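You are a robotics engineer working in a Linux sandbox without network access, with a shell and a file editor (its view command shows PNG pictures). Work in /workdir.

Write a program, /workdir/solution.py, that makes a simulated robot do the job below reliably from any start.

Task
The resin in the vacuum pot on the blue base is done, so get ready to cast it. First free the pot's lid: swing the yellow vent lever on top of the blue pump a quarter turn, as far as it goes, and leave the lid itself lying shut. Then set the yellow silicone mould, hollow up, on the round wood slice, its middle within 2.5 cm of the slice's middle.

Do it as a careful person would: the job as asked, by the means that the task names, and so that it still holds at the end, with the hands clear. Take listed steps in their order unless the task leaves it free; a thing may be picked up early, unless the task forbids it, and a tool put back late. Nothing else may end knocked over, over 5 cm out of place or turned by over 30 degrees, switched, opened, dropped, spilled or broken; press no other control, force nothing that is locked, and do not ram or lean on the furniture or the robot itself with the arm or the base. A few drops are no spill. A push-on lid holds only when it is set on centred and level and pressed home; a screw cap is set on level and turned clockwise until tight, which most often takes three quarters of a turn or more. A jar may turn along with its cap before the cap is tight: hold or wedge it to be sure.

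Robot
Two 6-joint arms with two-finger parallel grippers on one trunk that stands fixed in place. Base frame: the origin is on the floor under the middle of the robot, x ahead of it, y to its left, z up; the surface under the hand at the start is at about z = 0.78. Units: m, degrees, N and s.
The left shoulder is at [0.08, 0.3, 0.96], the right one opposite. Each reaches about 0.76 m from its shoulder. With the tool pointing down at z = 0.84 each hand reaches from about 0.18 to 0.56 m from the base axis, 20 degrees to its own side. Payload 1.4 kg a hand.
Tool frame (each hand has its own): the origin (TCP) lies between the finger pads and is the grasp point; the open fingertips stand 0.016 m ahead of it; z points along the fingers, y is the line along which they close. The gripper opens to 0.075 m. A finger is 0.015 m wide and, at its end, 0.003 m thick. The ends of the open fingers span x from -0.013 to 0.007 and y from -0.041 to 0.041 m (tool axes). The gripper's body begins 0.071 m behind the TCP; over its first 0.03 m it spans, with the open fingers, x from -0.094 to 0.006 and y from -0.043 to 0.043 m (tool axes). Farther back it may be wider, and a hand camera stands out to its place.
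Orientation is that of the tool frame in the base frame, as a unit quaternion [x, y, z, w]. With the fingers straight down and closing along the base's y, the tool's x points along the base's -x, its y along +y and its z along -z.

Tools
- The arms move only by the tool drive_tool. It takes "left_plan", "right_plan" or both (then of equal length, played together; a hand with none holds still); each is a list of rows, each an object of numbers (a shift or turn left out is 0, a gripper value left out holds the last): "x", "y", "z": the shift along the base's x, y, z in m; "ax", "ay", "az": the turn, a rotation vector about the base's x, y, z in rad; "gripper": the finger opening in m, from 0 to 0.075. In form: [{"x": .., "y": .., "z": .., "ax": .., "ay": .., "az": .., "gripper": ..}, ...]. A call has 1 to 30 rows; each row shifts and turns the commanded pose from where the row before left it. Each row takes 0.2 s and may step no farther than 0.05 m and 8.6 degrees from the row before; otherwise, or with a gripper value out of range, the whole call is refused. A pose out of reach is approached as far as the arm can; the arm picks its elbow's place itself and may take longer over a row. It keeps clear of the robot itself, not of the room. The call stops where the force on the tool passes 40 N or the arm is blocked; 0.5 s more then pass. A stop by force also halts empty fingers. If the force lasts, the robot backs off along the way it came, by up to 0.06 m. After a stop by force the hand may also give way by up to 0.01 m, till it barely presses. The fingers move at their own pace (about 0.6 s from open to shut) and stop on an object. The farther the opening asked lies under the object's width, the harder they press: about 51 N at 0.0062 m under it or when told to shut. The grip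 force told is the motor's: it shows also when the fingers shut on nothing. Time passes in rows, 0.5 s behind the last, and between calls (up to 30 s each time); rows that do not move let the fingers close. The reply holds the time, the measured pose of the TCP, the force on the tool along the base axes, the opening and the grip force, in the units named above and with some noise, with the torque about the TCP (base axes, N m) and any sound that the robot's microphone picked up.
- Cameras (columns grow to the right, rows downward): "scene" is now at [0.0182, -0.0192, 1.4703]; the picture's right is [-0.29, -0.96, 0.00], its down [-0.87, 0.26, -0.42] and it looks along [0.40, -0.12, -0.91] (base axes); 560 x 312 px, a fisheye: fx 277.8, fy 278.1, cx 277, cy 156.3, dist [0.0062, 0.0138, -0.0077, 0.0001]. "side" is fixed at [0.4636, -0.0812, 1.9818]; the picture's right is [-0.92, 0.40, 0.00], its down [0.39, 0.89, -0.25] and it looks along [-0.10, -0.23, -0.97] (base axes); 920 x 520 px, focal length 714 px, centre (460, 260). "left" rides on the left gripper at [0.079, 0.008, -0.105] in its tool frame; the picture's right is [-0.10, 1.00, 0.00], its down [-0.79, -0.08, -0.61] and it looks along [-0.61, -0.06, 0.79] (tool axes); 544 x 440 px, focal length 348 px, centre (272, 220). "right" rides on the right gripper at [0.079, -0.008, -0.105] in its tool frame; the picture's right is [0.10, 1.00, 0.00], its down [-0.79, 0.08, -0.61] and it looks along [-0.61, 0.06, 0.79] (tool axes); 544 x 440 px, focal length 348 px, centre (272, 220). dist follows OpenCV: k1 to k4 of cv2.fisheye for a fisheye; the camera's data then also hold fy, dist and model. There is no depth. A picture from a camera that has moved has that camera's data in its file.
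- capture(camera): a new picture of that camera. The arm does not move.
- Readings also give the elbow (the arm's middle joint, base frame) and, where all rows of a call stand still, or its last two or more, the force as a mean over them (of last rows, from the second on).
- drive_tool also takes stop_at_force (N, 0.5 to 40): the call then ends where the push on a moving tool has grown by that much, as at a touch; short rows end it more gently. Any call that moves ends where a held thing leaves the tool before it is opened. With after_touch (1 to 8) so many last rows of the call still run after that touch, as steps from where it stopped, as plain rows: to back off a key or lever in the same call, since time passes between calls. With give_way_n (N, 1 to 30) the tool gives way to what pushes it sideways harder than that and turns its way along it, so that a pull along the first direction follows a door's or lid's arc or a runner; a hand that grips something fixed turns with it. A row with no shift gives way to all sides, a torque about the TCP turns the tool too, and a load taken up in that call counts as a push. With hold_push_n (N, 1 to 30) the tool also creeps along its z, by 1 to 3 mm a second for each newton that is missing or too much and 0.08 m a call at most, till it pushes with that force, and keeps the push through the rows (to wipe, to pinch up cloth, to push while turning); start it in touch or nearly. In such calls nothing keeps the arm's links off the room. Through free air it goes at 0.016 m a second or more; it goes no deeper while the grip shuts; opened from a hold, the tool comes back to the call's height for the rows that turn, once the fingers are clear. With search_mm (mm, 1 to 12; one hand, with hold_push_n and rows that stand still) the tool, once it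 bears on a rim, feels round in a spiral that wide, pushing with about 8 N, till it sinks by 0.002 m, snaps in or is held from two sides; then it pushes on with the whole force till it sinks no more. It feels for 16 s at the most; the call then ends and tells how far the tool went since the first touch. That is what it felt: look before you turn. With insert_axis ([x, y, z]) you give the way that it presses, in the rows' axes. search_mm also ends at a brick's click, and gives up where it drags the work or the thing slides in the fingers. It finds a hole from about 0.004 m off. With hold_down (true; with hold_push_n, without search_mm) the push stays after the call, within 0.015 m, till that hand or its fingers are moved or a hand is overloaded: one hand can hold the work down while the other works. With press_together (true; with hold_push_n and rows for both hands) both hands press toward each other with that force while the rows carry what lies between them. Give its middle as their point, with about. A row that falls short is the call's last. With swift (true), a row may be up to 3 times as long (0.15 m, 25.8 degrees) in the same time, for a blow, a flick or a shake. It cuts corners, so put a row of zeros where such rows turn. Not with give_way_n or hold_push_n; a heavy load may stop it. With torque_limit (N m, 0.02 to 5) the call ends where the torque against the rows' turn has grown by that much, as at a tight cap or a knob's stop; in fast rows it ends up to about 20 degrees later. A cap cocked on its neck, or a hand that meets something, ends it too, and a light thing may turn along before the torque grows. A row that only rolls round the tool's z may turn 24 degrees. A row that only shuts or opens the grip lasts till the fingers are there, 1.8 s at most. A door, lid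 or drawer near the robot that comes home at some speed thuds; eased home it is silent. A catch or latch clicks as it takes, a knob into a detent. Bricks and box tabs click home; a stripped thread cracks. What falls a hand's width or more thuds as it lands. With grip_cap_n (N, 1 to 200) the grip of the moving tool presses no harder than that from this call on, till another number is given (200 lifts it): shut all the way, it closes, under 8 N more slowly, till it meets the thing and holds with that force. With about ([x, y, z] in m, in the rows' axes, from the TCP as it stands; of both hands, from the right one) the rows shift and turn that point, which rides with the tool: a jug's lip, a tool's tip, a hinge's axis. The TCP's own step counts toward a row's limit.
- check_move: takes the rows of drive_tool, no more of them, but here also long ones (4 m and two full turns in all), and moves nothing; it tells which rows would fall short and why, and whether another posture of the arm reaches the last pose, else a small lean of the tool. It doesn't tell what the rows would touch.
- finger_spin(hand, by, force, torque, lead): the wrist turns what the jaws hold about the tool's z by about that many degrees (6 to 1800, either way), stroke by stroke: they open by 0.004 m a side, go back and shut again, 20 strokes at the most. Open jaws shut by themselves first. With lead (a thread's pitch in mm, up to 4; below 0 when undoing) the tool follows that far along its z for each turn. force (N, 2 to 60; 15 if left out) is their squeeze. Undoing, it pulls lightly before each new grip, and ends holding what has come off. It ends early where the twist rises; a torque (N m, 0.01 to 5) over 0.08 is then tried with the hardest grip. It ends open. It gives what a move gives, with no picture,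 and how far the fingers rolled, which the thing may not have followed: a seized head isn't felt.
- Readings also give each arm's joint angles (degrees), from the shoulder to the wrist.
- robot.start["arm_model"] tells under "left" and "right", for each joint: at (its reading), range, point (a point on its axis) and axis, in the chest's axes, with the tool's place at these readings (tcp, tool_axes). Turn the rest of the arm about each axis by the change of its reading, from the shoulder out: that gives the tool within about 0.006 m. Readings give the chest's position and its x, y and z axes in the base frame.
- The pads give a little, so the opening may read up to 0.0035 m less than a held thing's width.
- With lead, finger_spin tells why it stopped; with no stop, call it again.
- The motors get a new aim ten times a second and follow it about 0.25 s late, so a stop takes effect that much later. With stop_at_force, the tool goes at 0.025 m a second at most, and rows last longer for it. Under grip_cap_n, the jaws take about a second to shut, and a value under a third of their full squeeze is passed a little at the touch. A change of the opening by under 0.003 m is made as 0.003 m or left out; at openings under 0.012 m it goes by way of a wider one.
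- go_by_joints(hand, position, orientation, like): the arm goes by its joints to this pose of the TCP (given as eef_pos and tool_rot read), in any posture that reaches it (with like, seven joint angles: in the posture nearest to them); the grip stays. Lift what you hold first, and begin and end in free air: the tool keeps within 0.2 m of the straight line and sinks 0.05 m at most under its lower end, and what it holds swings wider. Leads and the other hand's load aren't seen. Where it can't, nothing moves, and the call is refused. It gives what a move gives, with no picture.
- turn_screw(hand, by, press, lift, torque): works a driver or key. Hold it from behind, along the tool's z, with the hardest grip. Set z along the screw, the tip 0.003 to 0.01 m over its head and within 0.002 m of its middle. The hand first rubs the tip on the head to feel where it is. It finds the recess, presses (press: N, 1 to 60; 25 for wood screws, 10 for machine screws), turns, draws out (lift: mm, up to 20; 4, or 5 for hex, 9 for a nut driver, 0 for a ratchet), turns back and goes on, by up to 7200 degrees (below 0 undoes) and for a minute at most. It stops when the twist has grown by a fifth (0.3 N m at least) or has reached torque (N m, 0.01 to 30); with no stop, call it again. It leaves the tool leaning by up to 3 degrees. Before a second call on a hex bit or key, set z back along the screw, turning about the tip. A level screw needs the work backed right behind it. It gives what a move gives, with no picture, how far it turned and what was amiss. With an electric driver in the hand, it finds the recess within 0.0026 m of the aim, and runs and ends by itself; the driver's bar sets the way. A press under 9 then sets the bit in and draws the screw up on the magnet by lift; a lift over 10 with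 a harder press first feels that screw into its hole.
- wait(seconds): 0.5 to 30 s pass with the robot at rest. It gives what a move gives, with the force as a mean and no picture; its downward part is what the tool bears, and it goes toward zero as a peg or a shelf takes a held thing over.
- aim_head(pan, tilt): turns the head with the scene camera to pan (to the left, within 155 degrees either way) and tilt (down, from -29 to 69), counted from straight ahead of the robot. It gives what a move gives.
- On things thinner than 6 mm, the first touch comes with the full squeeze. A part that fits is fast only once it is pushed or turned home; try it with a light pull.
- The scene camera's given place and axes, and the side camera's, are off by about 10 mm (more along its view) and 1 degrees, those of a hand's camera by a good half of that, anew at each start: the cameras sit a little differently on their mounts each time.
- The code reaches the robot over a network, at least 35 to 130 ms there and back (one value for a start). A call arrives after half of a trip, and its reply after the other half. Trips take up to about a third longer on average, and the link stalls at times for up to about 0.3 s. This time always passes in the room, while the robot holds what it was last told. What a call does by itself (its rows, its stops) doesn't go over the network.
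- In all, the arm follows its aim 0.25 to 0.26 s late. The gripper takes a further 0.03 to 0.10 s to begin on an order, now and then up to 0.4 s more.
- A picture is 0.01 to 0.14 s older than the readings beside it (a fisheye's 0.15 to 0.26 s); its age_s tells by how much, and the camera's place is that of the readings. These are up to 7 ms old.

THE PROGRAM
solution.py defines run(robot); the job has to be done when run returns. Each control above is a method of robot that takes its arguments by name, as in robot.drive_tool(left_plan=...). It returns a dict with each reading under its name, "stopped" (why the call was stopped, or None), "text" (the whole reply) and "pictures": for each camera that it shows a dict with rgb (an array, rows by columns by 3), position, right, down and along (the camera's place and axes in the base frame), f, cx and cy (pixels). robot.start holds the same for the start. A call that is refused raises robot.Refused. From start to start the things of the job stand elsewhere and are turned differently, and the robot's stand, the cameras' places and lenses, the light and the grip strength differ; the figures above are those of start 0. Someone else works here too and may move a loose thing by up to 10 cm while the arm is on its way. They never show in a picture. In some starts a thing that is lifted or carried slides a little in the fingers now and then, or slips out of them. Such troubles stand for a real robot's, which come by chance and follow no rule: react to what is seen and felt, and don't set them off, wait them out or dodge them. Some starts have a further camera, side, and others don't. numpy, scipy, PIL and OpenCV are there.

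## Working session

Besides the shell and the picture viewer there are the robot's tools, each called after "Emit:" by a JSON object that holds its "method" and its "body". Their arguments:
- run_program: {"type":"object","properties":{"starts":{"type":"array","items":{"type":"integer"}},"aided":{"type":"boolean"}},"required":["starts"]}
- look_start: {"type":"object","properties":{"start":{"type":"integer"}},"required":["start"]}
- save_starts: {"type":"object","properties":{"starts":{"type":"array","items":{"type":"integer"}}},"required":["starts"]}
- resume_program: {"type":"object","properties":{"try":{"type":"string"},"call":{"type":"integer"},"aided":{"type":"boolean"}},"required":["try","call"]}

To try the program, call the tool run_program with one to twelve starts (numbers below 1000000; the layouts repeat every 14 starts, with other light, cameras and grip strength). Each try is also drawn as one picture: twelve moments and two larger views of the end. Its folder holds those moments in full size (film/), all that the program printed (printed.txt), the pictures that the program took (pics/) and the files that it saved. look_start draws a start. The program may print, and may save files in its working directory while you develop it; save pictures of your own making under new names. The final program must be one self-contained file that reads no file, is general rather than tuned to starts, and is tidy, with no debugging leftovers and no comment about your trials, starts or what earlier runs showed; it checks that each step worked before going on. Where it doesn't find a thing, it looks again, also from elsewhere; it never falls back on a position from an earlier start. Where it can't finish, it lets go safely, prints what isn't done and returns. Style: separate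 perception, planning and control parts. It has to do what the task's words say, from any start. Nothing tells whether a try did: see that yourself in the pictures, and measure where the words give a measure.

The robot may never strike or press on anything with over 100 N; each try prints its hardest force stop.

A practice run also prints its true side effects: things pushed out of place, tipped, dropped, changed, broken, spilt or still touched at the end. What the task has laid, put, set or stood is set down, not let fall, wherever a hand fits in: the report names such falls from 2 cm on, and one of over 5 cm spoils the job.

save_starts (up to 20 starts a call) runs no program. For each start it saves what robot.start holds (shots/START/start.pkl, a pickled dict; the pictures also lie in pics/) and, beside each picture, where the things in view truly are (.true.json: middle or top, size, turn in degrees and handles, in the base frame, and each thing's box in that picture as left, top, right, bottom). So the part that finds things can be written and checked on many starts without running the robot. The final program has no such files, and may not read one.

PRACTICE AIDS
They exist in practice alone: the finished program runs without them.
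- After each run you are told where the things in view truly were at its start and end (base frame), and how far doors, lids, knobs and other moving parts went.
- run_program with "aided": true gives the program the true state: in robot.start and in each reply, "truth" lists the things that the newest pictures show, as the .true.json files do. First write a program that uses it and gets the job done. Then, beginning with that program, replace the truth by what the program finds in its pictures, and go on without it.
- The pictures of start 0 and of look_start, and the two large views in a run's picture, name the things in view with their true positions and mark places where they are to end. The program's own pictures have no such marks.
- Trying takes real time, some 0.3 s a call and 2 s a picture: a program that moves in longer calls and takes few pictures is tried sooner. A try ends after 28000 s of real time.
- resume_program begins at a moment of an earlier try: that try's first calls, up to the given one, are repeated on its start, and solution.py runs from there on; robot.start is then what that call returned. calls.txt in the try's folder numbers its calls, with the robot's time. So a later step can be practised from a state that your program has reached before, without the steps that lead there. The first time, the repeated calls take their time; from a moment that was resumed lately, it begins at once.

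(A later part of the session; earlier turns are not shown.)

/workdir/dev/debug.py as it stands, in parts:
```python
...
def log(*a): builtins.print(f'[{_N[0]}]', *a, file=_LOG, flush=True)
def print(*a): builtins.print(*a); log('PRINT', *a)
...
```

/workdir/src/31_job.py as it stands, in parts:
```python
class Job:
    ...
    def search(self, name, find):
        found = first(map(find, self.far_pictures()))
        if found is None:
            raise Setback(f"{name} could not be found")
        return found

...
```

View /workdir/runs/019_start52/film.png

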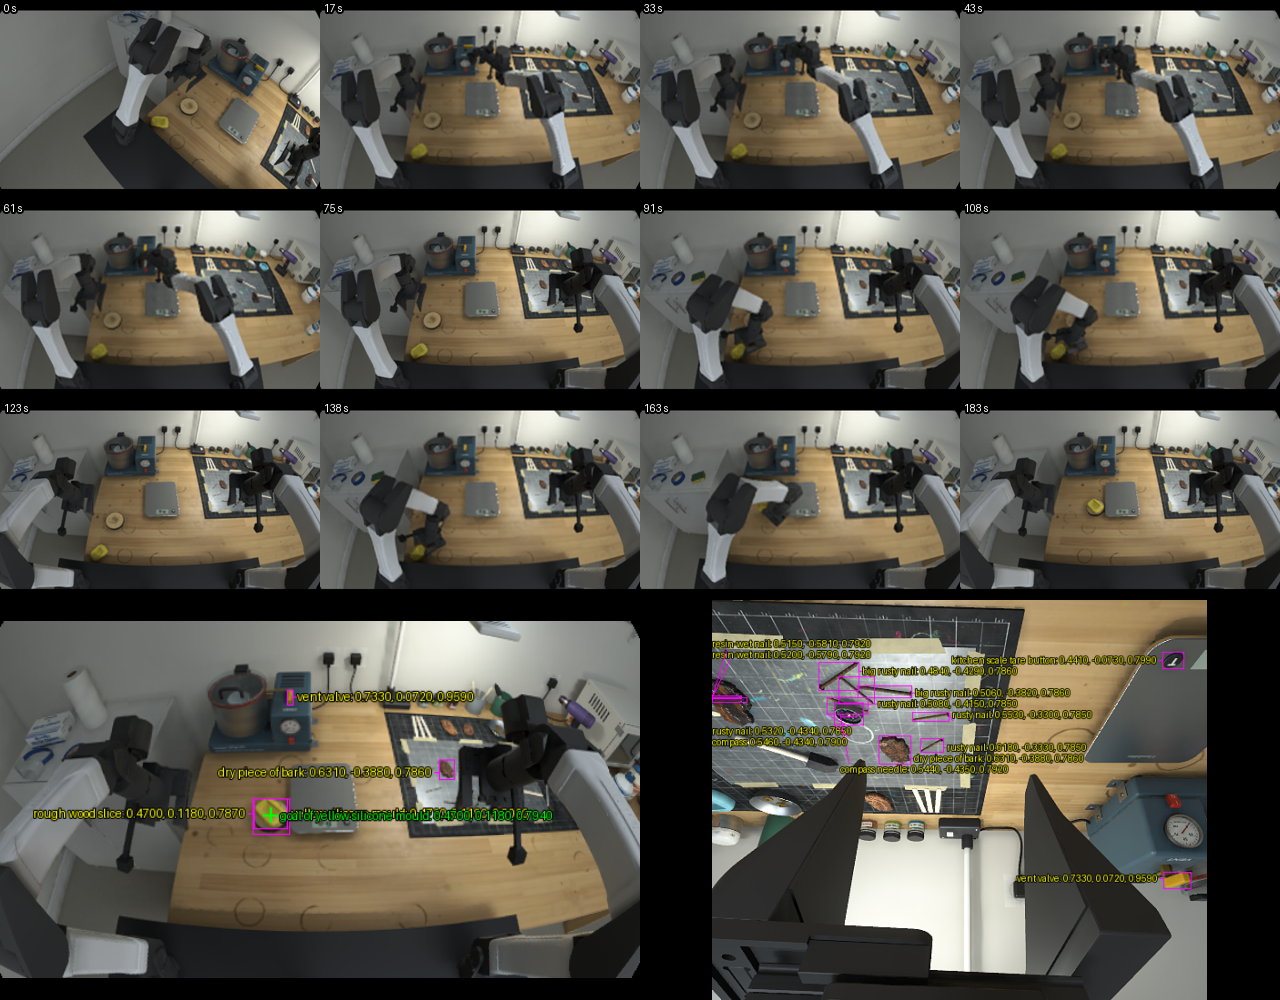

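```bash
cd /workdir && sed -n '100,108p' runs/019_start52/calls.txt | cut -c1-600; echo; sed -n '/plan_pick/,$p' runs/019_start49/log.txt | cut -c1-200 | head -64; echo ....; tail -42 runs/019_start49/log.txt | cut -c1-200; echo; sed -n '/plan_pick/,$p' runs/019_start53/log.txt | cut -c1-200 | head -14
```

```text
100 113.4 s drive_tool
101 114.5 s wait
102 114.6 s capture
103 115.5 s drive_tool
104 116.7 s drive_tool
105 120.9 s drive_tool
106 122.0 s aim_head
107 123.1 s wait
108 123.2 s capture

[62] plan_pick right ; Aim [ 245.6 -153.1  794.4] 322 110
[64]   moved 10 miss [-2.4  1.8 -0.7] F [0.4 1.4 2. ] t=80.1 lever 90.0 mould [0.255, -0.141, 0.788] -124.0 tilt 0
[64]     J right q [ 17.8  10.6 121.4  58.8  73.8  54.2] e [-0.3 -0.3 -0.2 -0.1  0.4 -0.5] slack 212 miss [-2.8  2.  -0.4] bias [0. 0. 0.] lev 90.0
[66] look right tip [ 243.7 -151.7  870. ] q0.94 t=81.2 lever 90.0 mould [0.255, -0.141, 0.788] -124.0 tilt 0
[66] find_mould [ 256.9 -151.3  778. ] yaw 139.5 up [-1.2  1.1]
[66]   tip in mould [ 9.1  9.  92.9]
[66] shows_hollow True
[67]     J right q [ 16.4  20.8 124.2  46.   73.6  55.1] e [-0.1  0.  -0.6  0.3  0.3 -0.2] slack 224 miss [-3.1  0.7 -0.9] bias [0. 0. 0.] lev 90.0
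[68]     J right q [ 16.5  20.8 125.1  45.6  73.6  55.1] e [-0.2  0.6 -0.4  0.2  0.3 -0.4] slack 226 miss [1.7 1.9 1. ] bias [-3.  0.  0.] lev 90.0
[68]   settled miss [1.8 1.8 1.2] bias [-3.  0.  0.] F [ 1.8  0.7 -0.2] lever 90.0
[70] look right tip [ 254.6 -152.7  808.9] q0.94 t=85.4 lever 90.0 mould [0.255, -0.141, 0.788] -124.0 tilt 0
[70] find_mould [ 256.7 -146.1  778.4] yaw 139.6 up [-1.4  1.1]
[70]   tip in mould [-1.8  6.4 31.1]
[71]     J right q [ 17.   20.8 125.1  45.7  73.5  55.9] e [-0.4  0.3  0.2  0.2  0.3 -0.3] slack 224 miss [3.9 3.7 1.5] bias [-3.  0.  0.] lev 90.0
[72]     J right q [ 17.4  20.9 123.8  45.8  73.5  56.3] e [-0.5 -0.1  0.2 -0.4  0.4 -0.4] slack 219 miss [-2.6 -0.5 -0.4] bias [0.8 3.8 1.8] lev 90.0
[73]     J right q [ 17.6  20.9 123.8  45.8  73.5  56.5] e [-0.5  0.3 -0.5 -0.2  0.4 -0.3] slack 222 miss [-2.4 -1.4 -0.6] bias [-1.8  3.8  1.8] lev 90.0
[74]     J right q [ 17.8  20.7 125.3  45.5  73.5  56.8] e [-0.6  1.  -0.2  0.   0.5 -0.3] slack 226 miss [6.2 0.4 1.6] bias [-6.8  3.8  1.8] lev 90.0
[75]     J right q [ 17.7  20.8 124.   46.1  73.5  56.7] e [-0.3  0.4  0.2 -0.5  0.4 -0. ] slack 220 miss [-0.5 -1.4 -1.1] bias [-0.7  3.8  4. ] lev 90.0
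[75]   settled miss [-0.6 -1.3 -0.9] bias [-0.7  3.8  4. ] F [-3.4 -1.4 -0.1] lever 90.0
[77] look right tip [ 258.  -145.3  811.8] q0.94 t=90.6 lever 90.0 mould [0.255, -0.141, 0.788] -124.0 tilt 0
[77] find_mould [ 255.9 -145.4  779. ] yaw 139.7 up [-0.7  2.3]
[77]   tip in mould [-0.7 -0.7 33.5]
[78]     J right q [ 17.9  25.8 125.2  39.6  73.5  56.9] e [-0.4  0.1 -0.6  0.4  0.5 -0.1] slack 228 miss [-3.8 -1.8 -4.5] bias [-0.7  3.8  4. ] lev 90.0
[79]     J right q [ 17.9  25.8 125.5  38.9  73.5  56.9] e [-0.3 -0.  -1.7  1.1  0.5 -0. ] slack 232 miss [-3.9 -1.8 -3.1] bias [-4.7  2.1 -0.5] lev 90.0
[80]     J right q [ 16.9  25.2 126.6  37.8  72.4  56.8] e [-0.6 -0.4 -2.   1.1 -0.8  0.6] slack 238 miss [-3.8 -1.5 -2.7] bias [-8.7 -2.9 -3.7] lev 90.0
[80]   settled miss [-4.5 -0.9 -3.7] bias [-8.7 -2.9 -3.7] F [ 6.8 -0.4  6.2] lever 90.0
[82] look right tip [ 261.3 -144.3  782.1] q0.94 t=95.8 lever 90.0 mould [0.255, -0.141, 0.788] -124.0 tilt 0
[82] find_mould [ 255.6 -142.8  777.9] yaw 139.3 up [0.4 2.4]
[82]   tip in mould [-3.5 -2.3  4.9]
[83]     J right q [ 17.   25.2 126.6  37.8  72.4  56.9] e [-0.7 -0.6 -2.1  1.5 -0.7  0.1] slack 239 miss [-3.9 -0.1 -3.8] bias [-8.7 -2.9 -3.7] lev 90.0
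[84]     J right q [ 17.   24.5 127.4  36.8  72.4  56.9] e [-1.  -1.5 -2.6  2.2 -0.6 -0.2] slack 243 miss [-4.  -0.4 -3.5] bias [-13.   -2.9  -8.5] lev 90.0
[85]     J right q [ 17.   24.4 127.8  36.6  72.4  57. ] e [-1.2 -1.7 -3.3  3.2 -0.6 -0.3] slack 247 miss [-2.5 -0.1 -3.1] bias [-16.7  -2.9 -11.7] lev 90.0
[85]   settled miss [-2.9  0.3 -4.4] bias [-16.7  -2.9 -11.7] F [10.1 -4.6 15.7] lever 90.0
[87] look right tip [ 260.  -144.1  781.6] q0.94 t=99.4 lever 90.0 mould [0.255, -0.141, 0.788] -124.0 tilt 0
[87] find_mould [ 254.5 -142.7  777.4] yaw 139.5 up [0.  2.4]
[87]   tip in mould [-3.3 -2.3  4.9]
[88]     J right q [ 17.1  24.  128.2  36.1  72.4  57. ] e [-1.3 -2.1 -3.1  2.8 -0.6 -0.3] slack 248 miss [-3.8 -0.3 -3.6] bias [-16.7  -2.9 -11.7] lev 90.0
[89]     J right q [ 17.1  23.7 128.7  35.7  72.4  57. ] e [-1.6 -2.9 -3.8  4.2 -0.5 -0.6] slack 253 miss [-2.5 -0.1 -3.2] bias [-21.1  -2.9 -16.9] lev 90.0
[90]     J right q [ 17.   23.5 129.   35.3  72.3  57. ] e [-1.9 -3.2 -4.3  4.9 -0.6 -0.8] slack 256 miss [-2.4  0.1 -3. ] bias [-24.1  -2.9 -19.7] lev 90.0
[90]   settled miss [-3.   0.6 -4.8] bias [-24.1  -2.9 -19.7] F [ 9.5 -5.4 24.3] lever 90.0
[92] look right tip [ 258.9 -144.4  781.6] q0.94 t=103.0 lever 90.0 mould [0.255, -0.141, 0.788] -124.0 tilt 0
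[92] find_mould [ 253.5 -142.7  776.2] yaw 139.4 up [-0.2  2.3]
[92]   tip in mould [-3.4 -2.1  6. ]
[93]     J right q [ 17.   23.3 129.3  35.   72.3  57.1] e [-1.9 -3.5 -4.4  5.  -0.5 -0.9] slack 258 miss [-3.4  0.1 -4.2] bias [-24.1  -2.9 -19.7] lev 90.0
[94]     J right q [ 17.   23.  129.7  34.5  72.2  57.2] e [-2.2 -4.6 -5.1  6.5 -0.6 -1.1] slack 262 miss [-3.1 -0.  -3.8] bias [-27.9  -2.9 -25.8] lev 90.0
[95]     J right q [ 17.   23.  130.2  34.   72.2  57.2] e [-2.3 -4.7 -5.1  6.7 -0.6 -1.2] slack 264 miss [-1.6  0.6 -2.1] bias [-30.   -2.9 -27.7] lev 90.0
[95]   settled miss [-2.2  1.1 -4.2] bias [-30.   -2.9 -27.7] F [11.6 -8.3 32.5] lever 90.0
[97] look right tip [ 257.2 -144.8  779.7] q0.94 t=106.6 lever 90.0 mould [0.255, -0.141, 0.788] -124.0 tilt 0
[97] find_mould [ 251.8 -142.9  774.3] yaw 139.1 up [-0.2  2.3]
[97]   tip in mould [-3.6 -1.9  6. ]
[98]     J right q [ 17.   22.9 130.5  33.7  72.4  57.8] e [-2.4 -5.  -5.4  7.2 -0.3 -0.9] slack 266 miss [-3.3  0.2 -3.7] bias [-30.   -2.9 -27.7] lev 90.0
[99] STOP stopped in row 1 (right hand): the force on the tool passed its limit at 41 N (the readings are from after the stop); the commanded pose is now the measured one
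[100]     J right q [ 17.1  15.1 124.7  49.9  72.9  58. ] e [-0.2  0.8  1.  -2.2 -0.4 -0.3] slack 220 miss [-0.8 -0.6  7.7] bias [0. 0. 0.] lev 90.0
[102]   moved 10 miss [-5.8 -3.3  4.9] F [ 0.  -0.4 -0.3] t=118.9 lever 90.0 mould [0.255, -0.141, 0.788] -124.0 tilt 0
[102]     J right q [-67.6 -12.4 111.   55.7  89.5   0.2] e [ 1.  -1.   2.1 -1.8 -0.5  0.2] slack 168 miss [-6.3 -2.5  5.1] bias [0. 0. 0.] lev 90.0
[102] PRINT Setback: the right arm was stopped: stopped in row 1 (right hand): the force on the tool passed its limit at 41 N (the readings are from after the stop); the commanded pose is now the meas
[105] find_mould [ 243.3 -151.   768.1] yaw 141.9 up [ 0.1 -0. ]
[105] find_slice [ 404.5 -200.6  774. ] yaw 1.5 up [ 0.2 -0.1]
[105] plan_pick right ; Aim [ 245.7 -153.1  794.4] 322 110
[107]   moved 10 miss [-5.3 -2.1  3.5] F [-0.3  0.4  2.7] t=130.4 lever 90.0 mould [0.255, -0.141, 0.788] -124.0 tilt 0
[107]     J right q [ 18.6  11.2 121.5  57.2  73.9  54.4] e [ 0.5  0.2  0.  -1.8  0.4 -0.2] slack 212 miss [-6.1 -1.8  4.3] bias [0. 0. 0.] lev 90.0
[109] look right tip [ 247.  -147.7  865.8] q0.94 t=131.4 lever 90.0 mould [0.255, -0.141, 0.788] -124.0 tilt 0
[109] find_mould [ 256.7 -150.6  778.6] yaw 139.5 up [-1.3  1.1]
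[109]   tip in mould [ 8.6  4.2 88. ]
....
[324] find_mould [ 256.3 -142.   777.9] yaw 139.3 up [-0.4  2.8]
[324]   tip in mould [-6.6  0.5  4.5]
[325]     J right q [ 16.7  25.2 126.3  38.1  73.2  56.3] e [-1.1 -0.1 -1.7  0.6  0.2 -0.6] slack 236 miss [-5.   4.3 -3.3] bias [-7.3 -2.5  0.4] lev 90.0
[326]     J right q [ 17.3  24.4 127.   37.3  73.9  57. ] e [-1.7 -1.  -2.2  1.5  1.1 -1.2] slack 240 miss [-4.7  3.8 -3.2] bias [-12.6   2.   -3.7] lev 90.0
[327]     J right q [ 17.6  24.2 127.1  37.2  74.4  57.5] e [-2.3 -1.7 -2.7  2.8  1.7 -1.6] slack 243 miss [-4.3  3.6 -2.7] bias [-15.3   5.5  -7.6] lev 90.0
[327]   settled miss [-4.5  3.9 -3.3] bias [-15.3   5.5  -7.6] F [ 9.6 -9.8 18. ] lever 90.0
[329] look right tip [ 262.3 -147.   781. ] q0.94 t=389.6 lever 90.0 mould [0.255, -0.141, 0.788] -124.0 tilt 0
[329] find_mould [ 255.4 -141.2  777.6] yaw 139.4 up [0.  2.7]
[329]   tip in mould [-7.2  0.1  3.7]
[331]   grip (0.0,) 0.0546 F [ 5.2 -9.9 19.5]
[332]     J right q [ 19.9  22.5 129.   38.1  73.   59.2] e [-0.   1.8  0.7 -3.   0.3  0.1] slack 237 miss [12.5 -5.3 19.4] bias [-15.3   5.5  -7.6] lev 90.0
[333]     J right q [ 18.4  22.2 126.1  42.3  73.1  57.9] e [ 0.3  1.7  1.2 -3.   0.1  0.7] slack 224 miss [ 5.2 -0.7  8. ] bias [-3.3  0.3  4.4] lev 90.0
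[334]     J right q [ 18.2  21.7 124.1  44.8  73.1  57.8] e [ 0.4  1.6  1.1 -2.9  0.1  0.9] slack 217 miss [-0.5 -2.  -0.7] bias [ 1.7  0.3 12.7] lev 90.0
[334]   settled miss [-0.7 -1.9 -0.5] bias [ 1.7  0.3 12.7] F [-1.2  1.  -2.3] lever 90.0
[335]     J right q [  0.7  34.4 101.8  49.3  71.2  70.2] e [ 0.5 -0.2  2.  -3.1  0.1  0.4] slack 139 miss [-1.1 -2.8 -4.4] bias [ 1.7  0.3 12.7] lev 90.0
[336]     J right q [  0.1  35.2 101.7  49.3  71.2  70. ] e [ 0.3  0.   1.6 -2.3  0.   0.7] slack 140 miss [-1.   0.7 -0.7] bias [ 1.7 -2.6  7.7] lev 90.0
[336]   settled miss [-1.   0.8 -1. ] bias [ 1.7 -2.6  7.7] F [-3.1  0.6 -0.1] lever 90.0
[338] look right tip [ 403.1 -201.4  807.6] q0.94 t=402.2 lever 90.0 mould [0.399, -0.192, 0.817] -153.0 tilt 3
[338] find_mould [ 400.1 -194.4  802.8] yaw 110.3 up [0.4 2.7]
[338]   tip in mould [-6.  -0.3  5.3]
[338] find_slice [ 419.6 -198.6  777. ] yaw -0.4 up [-0.1  0.1]
[339]     J right q [ -1.3  35.2 101.6  47.1  70.6  78.5] e [ 0.4  0.9  1.3 -2.2  0.2  0.2] slack 140 miss [0.1 1.  2.9] bias [ 1.7 -2.6  7.7] lev 90.0
[339]   settled miss [0.1 1.  2.9] bias [ 1.7 -2.6  7.7] F [-1.   1.4 -0.7] lever 90.0
[341] look right tip [ 421.4 -207.2  807.8] q0.94 t=405.4 lever 90.0 mould [0.417, -0.197, 0.818] -162.0 tilt 3
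[341] find_mould [ 419.5 -199.6  803.4] yaw 102.1 up [0.7 3. ]
[341]   tip in mould [-6.1 -0.2  4.8]
[341] find_slice [ 422.  -198.4  773.5] yaw -0.0 up [0.2 0. ]
[342]     J right q [ -1.4  37.  101.7  44.   70.6  78.5] e [ 0.3  0.   0.9 -2.1  0.2  0.2] slack 142 miss [-4.3  1.5 -2.7] bias [ 1.7 -2.6  7.7] lev 90.0
[343]     J right q [ -1.5  37.  102.1  43.3  70.2  78.5] e [ 0.2  0.4 -0.3 -1.7 -0.2  0.2] slack 147 miss [-4.4  1.3 -1.6] bias [-2.7 -2.6  4.3] lev 90.0
[344]     J right q [ -1.5  36.8 102.7  42.7  69.8  78.5] e [ 0.2  0.2 -0.3 -1.6 -0.6  0.2] slack 149 miss [-4.3  0.4 -1.1] bias [-4.3 -2.6  1.8] lev 90.0
[344]   settled miss [-4.4  0.4 -2.3] bias [-4.3 -2.6  1.8] F [ 3.9 -1.   3.9] lever 90.0
[346]   grip (0.075,) 0.075 F [ 4.2 -0.6  1.7]
[347]     J right q [-1.6 31.  99.9 52.9 69.4 79. ] e [ 0.1  0.9  1.7 -2.8 -1.   0.7] slack 134 miss [ 4.2 -1.1  8.7] bias [-4.3 -2.6  1.8] lev 90.0
[349] look right tip [ 419.8 -205.1  843.4] q0.94 t=413.9 lever 90.0 mould [0.42, -0.196, 0.802] -164.0 tilt 0
[349] find_mould [ 419.9 -201.5  791.3] yaw 100.0 up [0.6 1.4]
[349]   tip in mould [-2.8  1.5 52.7]
[349] shows_hollow True
[349] find_slice [ 414.8 -199.1  774. ] yaw -0.3 up [0.4 0.7]
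[351]   moved 10 miss [-2.4 -1.6  5.3] F [0.2 1.  0.9] t=422.4 lever 90.0 mould [0.42, -0.196, 0.802] -164.0 tilt 0
[351]     J right q [-68.5 -11.9 110.5  56.2  89.4   0.1] e [ 0.1 -0.5  1.6 -1.3 -0.6  0.1] slack 168 miss [-2.6 -1.5  5.7] bias [0. 0. 0.] lev 90.0
[351] PRINT Done: the pot is vented and the mould lies on the slice.
[351] END t=422.4 lever 90.0 mould [0.42, -0.196, 0.802] -164.0 tilt 0

[59] plan_pick right ; Aim [ 261.1 -173.8  796. ] 61 90
[60]   moved 9 miss [-0.6  0.  -1.9] F [-0.3 -1.5  1.5] t=76.6 lever 90.0 mould [0.235, -0.183, 0.788] 152.0 tilt 0
[60]     J right q [ 36.3   4.8 121.   53.9  89.8 -24.7] e [-0.2 -0.3 -0.2  0.2 -0.2  0.2] slack 211 miss [-0.5  0.1 -1.8] bias [0. 0. 0.] lev 90.0
[62] look right tip [ 261.6 -173.7  871.9] q0.87 t=77.7 lever 90.0 mould [0.235, -0.183, 0.788] 152.0 tilt 0
[62] find_mould [ 236.2 -186.7  782.6] yaw 61.4 up [ 0.8 -0.3]
[62]   tip in mould [ 21.4 -14.7  89.5]
[62] shows_hollow True
[63]     J right q [ 36.3   2.3 111.3  67.2  89.8 -24.9] e [-0.2  0.8  0.5 -0.4 -0.2  0. ] slack 174 miss [0.9 1.4 5.7] bias [0. 0. 0.] lev 90.0
[64]   moved 9 miss [ 0.6 -0.8  1.4] F [-1.3  2.6 -1.3] t=85.9 lever 90.0 mould [0.235, -0.183, 0.788] 152.0 tilt 0
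[64]     J right q [-68.6 -11.7 109.4  57.4  89.9  -0.2] e [-0.1 -0.2  0.5 -0.1 -0.1 -0.2] slack 168 miss [ 0.6 -0.7  1.4] bias [0. 0. 0.] lev 90.0
[64] PRINT Setback: the mould lies where this hand cannot take it.
[67] find_mould [ 265.4 -179.5  764.7] yaw 61.5 up [ 0.1 -0.1]
[67] find_slice [ 384.4 -250.9  777.3] yaw -0.8 up [-0.  -0.1]
[67] plan_pick right ; Aim [ 261.5 -173.9  796. ] 62 90
```

View /workdir/runs/019_start49/film.png

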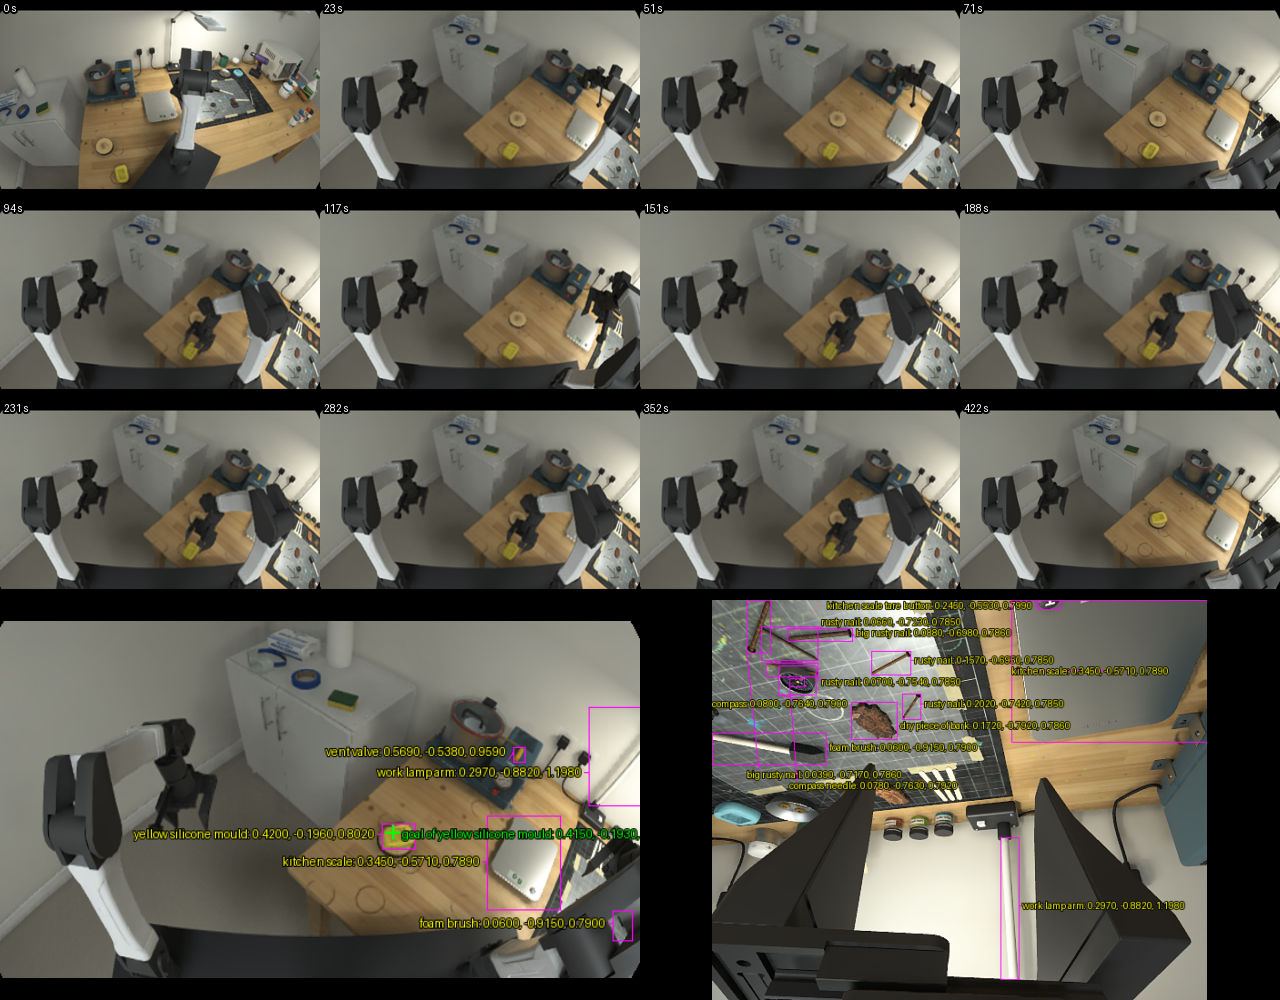

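```bash
cd /workdir && cat dev/t_plan.py dev/lib.py dev/sub.py; ls dev runs | head -120 | tr '\n' ' '; python - <<'E'
import re,glob,numpy as np
# height of tip over mould base at the grip, by pitch
rows=[]
for f in sorted(glob.glob('runs/01[3-9]_*/log.txt')):
    L=open(f).read().split('\n'); pitch=None; last=None; q=None; F=None
    for l in L:
        m=re.search(r'plan_pick (\w+) ; Aim \[.*\] (\d+) (\d+)',l)
        if m: pitch=int(m[3]); side=m[1]
        m=re.search(r'tip in mould \[(.*)\]',l)
        if m: last=[float(x) for x in m[1].split()]
        m=re.search(r'look \w+ tip .* q(\S+)',l)
        if m: q=m[1]
        m=re.search(r'settled miss \[(.*?)\] bias \[(.*?)\] F \[(.*?)\]',l)
        if m: F=[float(x) for x in m[3].split()]; miss=[float(x) for x in m[1].split()]; bias=[float(x) for x in m[2].split()]
        if 'grip (0.0' in l: rows.append((pitch,f.split('/')[1],side,q,last,miss,bias,F))
for r in sorted(rows): print(*r)
E
```

```text
from lib import *
for s in range(14):
    d=pickle.load(open(f'shots/{s}/start.pkl','rb')); T=truth(s)
    M={k:ArmModel(d,k) for k in ('left','right')}; t=time.time()
    p=plan_push(M,T['pump']); v=p.viewpoint(M[p.side],T['pump'])
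    ob=[(level_pose(0,0,.96,0),CHEST_BOX),(T['pump'],BODY_BOX),(T['pump'],POT_BOX)]
    side,pick=plan_pick(M,T['mould'],T['slice'].p+.014*UP,dict(left=ob,right=ob))
    put,m=plan_put(M[side],GRASP_TIP,T['slice'].p+.014*UP,pick,ob)
    print(s,p,T['pump'].inverse()(v.p),'|',side,round(wrap(pick.yaw)),pick.pitch,round(comfort(M[side],pick,ob),2),'put',round(wrap(put.yaw)),round(m,2),f'{time.time()-t:.1f}s')
    st=Aim.of(Pose(np.array(d[p.side+'_eef_pos']),Rotation.from_quat(d[p.side+'_tool_rot']).as_matrix()))
    for sd,a,b in ((p.side,st,v),(side,tucked(M[side],0),pick.shifted(HOVER*UP))):
        w=[a]+route(M[sd],a,b); r=[]
        for u,x in zip(w,w[1:]):
            for f in np.linspace(0,1,8):
                P=Pose(u.p+f*(x.p-u.p),turn(f*turn_between(u.pose.R,x.pose.R))@u.pose.R); r.append((*M[sd].solve(P)[1:],clearance(P,ob[:1]),clearance(P,ob[1:])))
        print('     route min slack/margin/plate/pump',np.min(r,0))
import glob,json,pickle,sys,time
for _f in sorted(glob.glob('/workdir/src/*.py')): exec(compile(open(_f).read(),_f,'exec'))
np.set_printoptions(precision=3,suppress=True,linewidth=170)
def load(path):
    d=json.load(open(path+'.json')); d['rgb']=cv2.imread(path+'.png')[:,:,::-1]; return Picture(d)
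def nominal(side):
    s=1 if side=='left' else -1
    C=Rotation.from_matrix(np.array([[-.098*s,.9952,0],[-.7874,-.0776*s,-.6116],[-.6086,-.06*s,.7912]]).T).as_matrix()
    return Pose(np.array([.079,.008*s,-.1055]),C).inverse()
def canvas(pic,g=0.7): return np.ascontiguousarray(((pic.rgb/255)**g*255).astype(np.uint8)[:,:,::-1])
def dots(im,uv,col=(0,255,0)):
    for u,v in np.round(uv).astype(int):
        if 0<=u<im.shape[1] and 0<=v<im.shape[0]: im[v,u]=col; im[min(v+1,im.shape[0]-1),u]=col
def montage(ims,cols,out='/workdir/dev/m0.png',sc=1):
    h=max(i.shape[0] for i in ims);w=max(i.shape[1] for i in ims);rows=-(-len(ims)//cols); M=np.zeros((rows*h,cols*w,3),np.uint8)
    for k,i in enumerate(ims): M[k//cols*h:k//cols*h+i.shape[0],k%cols*w:k%cols*w+i.shape[1]]=i
    cv2.imwrite(out,cv2.resize(M,None,fx=sc,fy=sc,interpolation=cv2.INTER_AREA))
def truth(s):
    t={}
    for f in sorted(glob.glob(f'/workdir/shots/{s}/pics/*.true.json')):
        for th in json.load(open(f))['things']: t[th['name']]=th
    v=t['vent valve']; m=t['yellow silicone mould']; w=t['large wood slice face']
    d=np.array(v['handles'][0])-v['pivot']; h=round((azimuth(d)+90)/45)*45
    return dict(pump=level_pose(*v['pivot'][:2],.78,h),mould=level_pose(*m['centre'][:2],.78,m['yaw']+90),slice=level_pose(*w['top'][:2],.78,0))
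def ortho(pic,frame,half,step,z=0):
    g=np.arange(-half,half,step); X,Y=np.meshgrid(g,-g); P=np.stack([X,Y,0*X+z],-1)
    return sample(pic.rgb,pic.project(frame(P)))
import os,re
def calls(run,names=None):
    """Replay records: (index, name, picture, args, truth, file)."""
    recs=pickle.load(open(f'/workdir/runs/{run}/calls.pkl','rb'))
    files=[f[:-5] for f in sorted(glob.glob(f'/workdir/runs/{run}/pics/*.json')) if 'true' not in f and not os.path.basename(f).startswith('000')]
    lines=[l for l in open(f'/workdir/runs/{run}/calls.txt')]
    order=sorted({r[0] for r in recs})
    P=[np.array(json.load(open(f+'.json'))['position']) for f in files]
    k=-1;last=None
    for n,name,p,R,doubt,hid,args,T in recs:
        if n!=last:
            k+=1;last=n
            while np.linalg.norm(P[k]-p)>0.03: k+=1
        if names and name not in names: continue
        pic=load(files[k]); pic.pose=Pose(p,R); pic.doubt=doubt; pic.hidden=np.unpackbits(hid)[:pic.light.size].reshape(pic.light.shape)>0
        yield n,name,pic,[Pose(*a) if isinstance(a,tuple) and len(a)==2 and np.shape(a[1])==(3,3) else a for a in args],T,files[k]
def draw(pic,pose=None,clouds=(),label=''):
    im=canvas(pic,0.8); e=cv2.morphologyEx(pic.hidden.astype(np.uint8),cv2.MORPH_GRADIENT,np.ones((2,2)))>0; im[e]=(0,0,255)
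    if pose is not None:
        for c in clouds:
            v=pic.pose.inverse()@pose; dots(im,pic.project(v(silhouette(pic,v,c,3)[0])))
    cv2.putText(im,label,(3,14),0,.5,(0,255,255)); return im
def sub(path, *pairs):
    s=open(path).read()
    for a,b in pairs:
        assert s.count(a)==1,(path,a,s.count(a))
        s=s.replace(a,b)
    open(path,'w').write(s)
dev: ba0.py ctl.py debug.py exp_push.py head.py kin.py kin2.py kinlib.py lib.py m0.png m1.png mont.py rs.py runs shots side.py sub.py summ.py t_avg.py t_dims.py t_feat.py t_find.py t_find1.py t_fing.py t_fp.py t_hol.py t_lay.py t_m.py t_m2.py t_m3.py t_m4.py t_mc.py t_mc2.py t_orth.py t_pc.py t_pc2.py t_pc3.py t_pc4.py t_pc5.py t_pc6.py t_plan.py t_plan2.py t_play.py t_play2.py t_pump.py t_reach.py t_rep.py t_s.py t_share.py t_tri.py  runs: 002_start3 003_start9 004_start0 004_start1 004_start10 004_start3 005_start1 005_start10 005_start3 006_start1 006_start3 007_start1 007_start15 008_start1 008_start12 011_start0 011_start1 011_start3 012_start0 012_start1 012_start10 012_start3 013_start11 013_start12 013_start13 013_start15 013_start2 013_start3 013_start4 013_start5 013_start6 013_start7 013_start8 013_start9 014_start15 014_start4 015_start12 015_start16 015_start17 015_start18 015_start22 015_start25 015_start26 015_start29 016_start26 016_start32 016_start40 016_start43 017_start12 017_start3 018_start12 018_start4 019_start44 019_start45 019_start46 019_start47 019_start48 019_start49 019_start50 019_start51 019_start52 019_start53 019_start54 019_start55 60 013_start8 left 0.79 [-2.3, 1.2, 1.1] [-1.3, 0.9, -0.7] [-2.5, 0.0, -4.5] [0.0, 1.1, 4.2]
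60 013_start8 left 0.79 [2.8, -1.7, 4.1] [-0.6, -0.8, -6.5] [2.9, 0.0, 6.0] [1.1, -0.9, 0.2]
70 015_start18 left 0.83 [-1.5, 1.6, 0.9] [-0.2, 1.1, -0.7] [0.0, 0.0, -3.2] [-1.6, 1.3, 4.2]
70 015_start18 left 0.83 [2.0, 0.7, 3.1] [1.2, -1.8, -4.1] [0.9, 0.4, 6.4] [2.4, -0.3, 0.7]
70 015_start22 left 0.86 [-0.6, 0.3, 2.0] [-0.5, -0.1, -1.8] [-1.9, 0.0, -2.9] [-0.1, 0.6, 1.7]
70 015_start22 left 0.86 [5.3, -1.6, 10.4] [1.8, 0.7, -0.8] [1.9, -0.8, -0.8] [-5.0, 0.3, -0.2]
70 019_start50 left 0.87 [-0.4, 0.4, 0.5] [-0.5, 0.3, 0.4] [-2.4, 0.0, -4.4] [0.5, -0.1, 2.9]
70 019_start50 left 0.87 [4.3, -1.5, 5.3] [0.9, -0.7, -1.4] [-0.1, 1.0, 3.1] [6.1, -3.4, -0.2]
75 013_start13 right 0.96 [-0.1, -1.1, 2.4] [-0.1, 0.2, 0.7] [0.9, -2.2, -2.1] [0.7, 1.8, 1.0]
75 013_start13 right 0.96 [4.0, -2.9, -1.4] [-0.6, 0.6, 0.6] [0.0, -3.2, -8.1] [1.7, 0.6, 3.3]
75 013_start4 left 0.90 [0.7, -1.2, 0.9] [-0.2, 0.4, -0.1] [-1.5, 1.5, -3.8] [-1.8, 0.0, 3.3]
75 013_start4 left 0.90 [1.9, 1.1, 2.9] [0.9, -1.8, 0.2] [3.7, 1.0, -2.2] [-9.2, 2.1, 0.6]
75 014_start4 left 0.90 [-0.3, 0.6, 0.3] [0.7, 0.1, 0.1] [-2.1, 2.0, -3.7] [-0.4, 0.5, 3.9]
75 014_start4 left 0.90 [2.3, 1.2, 2.9] [2.9, -1.6, -1.3] [2.2, -0.0, 0.2] [-6.5, 1.8, 0.7]
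75 016_start32 left 0.87 [-2.0, -0.8, -0.4] [-0.7, -0.3, 0.3] [-0.7, 0.0, -5.6] [-0.4, -0.8, 2.6]
75 016_start32 left 0.87 [1.2, 0.4, 2.5] [-1.5, -0.7, -2.8] [2.3, 0.4, -2.1] [2.1, -0.9, 1.5]
75 018_start4 left 0.98 [-0.3, 0.8, 1.3] [0.9, -0.2, -1.2] [0.0, 2.8, 0.0] [0.2, 0.6, 2.4]
75 018_start4 left 0.98 [3.0, 1.2, 4.3] [0.1, -0.7, 0.8] [5.5, 1.6, -3.0] [-4.0, 1.4, 1.8]
75 019_start46 left 0.89 [-2.8, 1.5, 0.3] [-1.3, 1.5, -0.5] [0.0, 0.0, -4.0] [-2.7, 1.0, 1.9]
75 019_start46 left 0.89 [0.3, 0.6, 3.3] [-1.0, -0.4, -2.6] [1.3, -0.9, -0.9] [-3.9, 1.7, 1.3]
75 019_start55 right 0.87 [-0.9, -1.8, 1.6] [-0.3, 0.5, -3.5] [1.3, -0.4, 2.1] [2.5, 1.8, 0.1]
75 019_start55 right 0.87 [2.5, -2.1, -1.8] [0.2, 1.0, 1.1] [-1.2, -1.6, -3.9] [6.1, 4.5, 2.2]
85 013_start12 left 0.97 [1.6, -0.2, 4.2] [2.7, -0.8, -1.6] [-0.8, 0.6, 2.3] [3.4, -0.5, -1.4]
85 013_start12 left 0.97 [4.6, -2.8, 0.8] [-1.8, -1.1, -1.0] [0.0, 1.7, -2.1] [0.6, 0.6, 1.8]
85 013_start15 left 0.98 [0.1, 1.5, 0.3] [0.4, 1.1, -1.1] [-2.5, 0.0, -4.3] [-0.7, 0.1, 3.4]
85 013_start15 left 0.98 [3.4, -1.9, 6.1] [-1.3, 0.0, -0.2] [1.5, 0.1, -2.3] [-0.2, -0.2, 1.0]
85 013_start2 right 0.87 [-0.5, -1.9, 5.0] [0.5, -0.1, -0.2] [-2.6, -0.6, -3.3] [-0.6, -0.1, 0.9]
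85 013_start2 right 0.87 [2.7, -1.6, 0.7] [-1.0, -1.2, -0.5] [0.0, -1.6, -5.8] [-0.5, 0.0, 1.8]
85 013_start5 left 0.96 [0.5, -0.1, -0.8] [-0.2, -0.8, 0.7] [-3.5, 1.5, -6.3] [-0.7, -0.2, 2.3]
85 013_start5 left 0.96 [2.9, -0.3, 5.4] [-0.7, 0.6, -1.8] [-3.5, -2.3, -0.3] [0.8, 0.2, 0.1]
85 013_start9 right 0.98 [-1.5, -1.3, 3.5] [-2.9, 2.5, -2.1] [-0.3, -1.6, -4.1] [-0.4, 0.3, 3.0]
85 013_start9 right 0.98 [1.7, -2.6, -0.6] [-0.3, 0.2, 0.5] [0.0, -2.3, -6.8] [0.0, -1.5, 2.3]
85 014_start15 left 0.98 [0.5, 0.4, -0.0] [-0.2, 0.1, -0.7] [-1.9, 0.0, -5.9] [-1.4, 1.5, 3.8]
85 014_start15 left 0.98 [4.7, -2.0, 6.1] [-0.8, -1.2, -0.5] [1.5, 1.5, -2.7] [0.0, -0.1, 1.7]
85 015_start12 left 0.97 [-0.4, -0.1, 3.6] [-0.6, -0.7, -0.8] [-1.2, 2.2, -1.2] [2.4, -0.9, 0.8]
85 015_start12 left 0.97 [3.4, -0.5, 0.3] [-0.2, -0.5, 1.0] [-4.4, 2.4, -1.8] [3.2, 0.3, 2.7]
85 015_start16 right 0.87 [-0.4, -1.2, 3.2] [0.5, 0.1, -2.2] [-2.9, -0.3, -1.6] [0.0, 0.6, 1.0]
85 015_start16 right 0.87 [2.9, -2.6, -0.7] [-1.6, 0.0, 1.2] [0.0, -1.4, -7.6] [-2.3, -1.3, 2.9]
85 015_start26 left 0.93 [0.1, -1.2, 2.9] [-0.7, 1.1, 0.9] [-1.0, 1.3, -3.5] [3.5, -1.5, 1.9]
85 015_start26 left 0.93 [2.4, -0.1, -0.3] [-1.0, -0.7, 0.1] [-0.3, 0.2, -1.5] [-0.4, -0.2, 2.2]
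85 015_start29 left 0.97 [2.2, -2.3, -0.2] [-0.4, -1.8, -0.9] [0.0, 0.0, -4.2] [-0.3, 0.7, 3.8]
85 015_start29 left 0.97 [7.0, -1.8, 8.6] [1.0, -1.1, -0.4] [0.7, 0.5, -1.6] [1.7, -0.4, 1.2]
85 016_start40 left 0.97 [-1.1, -1.1, 3.4] [-2.9, 2.6, -2.5] [0.1, -5.1, -1.7] [-0.5, 1.2, 0.1]
85 016_start40 left 0.97 [3.7, -1.8, -0.3] [-1.0, -1.6, 0.1] [-1.9, -2.1, -2.9] [-0.4, 2.9, 2.4]
85 016_start43 left 0.94 [0.8, -0.0, 0.0] [-0.1, -0.4, -0.6] [0.0, 0.0, -3.8] [2.1, -0.8, 1.0]
85 016_start43 left 0.94 [6.2, -0.2, 13.7] [-0.4, -0.1, -1.1] [2.5, 0.0, 1.7] [2.1, 0.4, -0.1]
85 017_start12 left 0.98 [1.5, -0.8, 4.1] [0.2, -0.5, -1.4] [1.0, -0.4, -2.0] [0.3, 0.2, 2.0]
85 017_start12 left 0.98 [4.4, -0.0, 0.5] [0.8, -1.6, -0.3] [0.0, -0.2, -3.0] [-1.7, 1.4, 2.8]
85 018_start12 left 0.98 [1.0, -0.6, 4.2] [-1.4, 0.4, -3.3] [0.5, 1.5, 1.6] [-3.5, 0.6, 0.6]
85 018_start12 left 0.98 [4.6, -0.7, -0.2] [0.1, -1.8, 0.4] [-1.8, 1.7, -2.6] [0.4, 0.7, 4.2]
85 019_start44 right 0.90 [-2.0, -1.5, 6.0] [0.4, -0.1, 1.0] [-5.3, 0.2, -3.9] [-0.6, -1.1, 2.2]
85 019_start44 right 0.90 [0.9, -0.4, 2.5] [0.1, -0.8, -1.7] [-1.8, -2.0, -3.0] [-0.6, 0.4, 1.7]
85 019_start47 left 0.97 [-0.9, 2.7, -0.7] [1.6, 1.4, 0.3] [-2.3, 0.0, -4.9] [-4.3, 8.3, 0.8]
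85 019_start47 left 0.97 [2.6, -1.5, 4.3] [-1.7, 2.4, 0.5] [1.6, 0.1, -3.8] [1.6, -2.1, 0.2]
85 019_start51 right 0.96 [-2.4, -1.7, 2.0] [0.4, 0.7, -1.5] [-1.7, 1.0, -0.7] [4.3, 1.4, 1.0]
85 019_start51 right 0.96 [1.1, 1.5, -1.3] [1.4, -1.7, 0.9] [-2.7, 0.0, -5.8] [3.0, 3.5, 2.1]
85 019_start54 left 0.88 [1.1, -0.3, 3.1] [0.4, 0.8, 0.4] [-1.0, 0.7, -3.2] [-0.3, -0.3, 0.8]
85 019_start54 left 0.88 [3.4, -3.4, -0.8] [-1.7, -0.0, 0.9] [0.0, 0.0, -3.4] [0.2, -0.7, 1.3]
95 013_start6 left 0.98 [-1.5, -1.5, 5.0] [0.9, 0.2, -0.0] [-1.9, 0.0, -1.6] [2.4, -0.5, 0.9]
95 013_start6 left 0.98 [1.9, -1.5, 1.1] [-0.2, 0.6, -0.7] [-2.0, 0.0, -3.4] [0.8, 0.3, 2.6]
105 013_start7 right 0.87 [-2.2, 1.2, 3.0] [1.1, 2.0, -2.4] [-8.0, 4.6, -16.4] [4.7, -7.8, 24.9]
105 013_start7 right 0.87 [-1.8, -1.6, 3.4] [-3.7, 1.4, -2.0] [-3.2, -0.9, -5.5] [3.9, -1.3, 3.8]
105 019_start48 left 0.96 [0.9, -1.1, 4.4] [-0.3, 0.0, -4.2] [-2.2, -2.6, 4.5] [1.5, 0.6, 0.4]
105 019_start48 left 0.96 [2.4, -1.8, 2.1] [-0.3, 0.3, -1.6] [-3.1, -2.6, -3.4] [2.0, 1.3, 3.9]
110 013_start3 left 0.98 [-1.6, 2.7, 2.1] [-0.6, 2.0, -1.7] [0.0, 2.3, -5.6] [0.7, -2.2, 3.4]
110 013_start3 left 0.98 [2.6, -1.1, 5.5] [-1.1, 0.7, 0.5] [0.0, -2.8, -0.8] [-0.4, -1.0, 1.0]
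110 015_start17 left 0.96 [-0.5, 0.1, 6.2] [-1.8, 1.9, -0.2] [1.4, -2.6, -1.6] [0.7, 0.4, 1.6]
110 015_start17 left 0.96 [-0.5, 1.0, 1.6] [0.1, 0.5, -1.6] [-2.5, 0.0, -3.6] [-3.5, 4.7, 3.8]
110 017_start3 left 0.98 [-1.4, 2.2, 2.2] [-1.0, 1.5, -1.9] [2.0, 1.8, -6.1] [0.1, -0.8, 3.7]
110 017_start3 left 0.98 [2.5, -1.3, 5.6] [-1.8, 0.5, -1.8] [2.0, -2.0, 1.9] [0.3, -0.3, 0.4]
110 019_start45 left 0.87 [-1.1, -0.2, 3.8] [-0.8, -2.0, -2.7] [0.0, -1.5, 1.5] [-0.1, 0.2, 2.4]
110 019_start45 left 0.87 [0.1, 1.2, 1.9] [0.5, -0.2, -1.6] [0.0, 1.9, -3.2] [-0.6, -0.5, 1.7]
110 019_start49 right 0.94 [-7.2, 0.1, 3.7] [-4.5, 3.9, -3.3] [-15.3, 5.5, -7.6] [9.6, -9.8, 18.0]
110 019_start49 right 0.94 [-6.1, -0.2, 4.8] [-4.4, 0.4, -2.3] [-4.3, -2.6, 1.8] [3.9, -1.0, 3.9]
115 013_start11 right 0.98 [2.7, -1.2, 4.6] [-2.5, -0.9, -1.2] [-1.1, -4.7, -0.7] [1.9, 2.6, 2.4]
115 013_start11 right 0.98 [2.8, 1.0, 2.5] [-1.0, -1.4, -2.0] [0.0, -2.3, -2.2] [1.9, 2.8, 3.4]
115 019_start52 left 0.96 [-5.5, -4.4, 2.5] [-4.2, 1.0, -0.4] [-5.1, 1.5, 22.9] [4.7, -5.7, 15.2]
115 019_start52 left 0.96 [-5.4, -2.3, 5.3] [-3.7, 0.1, -1.9] [-5.7, -2.5, 24.0] [3.4, -5.3, 4.8]
120 015_start25 right 0.95 [-2.3, 4.1, 3.1] [3.7, -0.0, -2.4] [10.8, 0.0, -19.1] [-5.4, 1.2, 10.1]
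120 015_start25 right 0.95 [-1.9, -1.9, 4.8] [-1.9, 1.6, -3.6] [-4.5, -3.6, -4.2] [2.8, 2.2, 2.1]
120 016_start26 left 0.96 [2.9, -2.0, 6.0] [-2.0, 2.9, -2.6] [0.0, -3.5, 2.2] [-0.5, -0.2, 1.9]
120 016_start26 left 0.96 [3.3, -1.3, 3.3] [-0.9, -0.5, -2.0] [0.0, 0.0, -7.9] [0.0, 2.7, 9.6]
```

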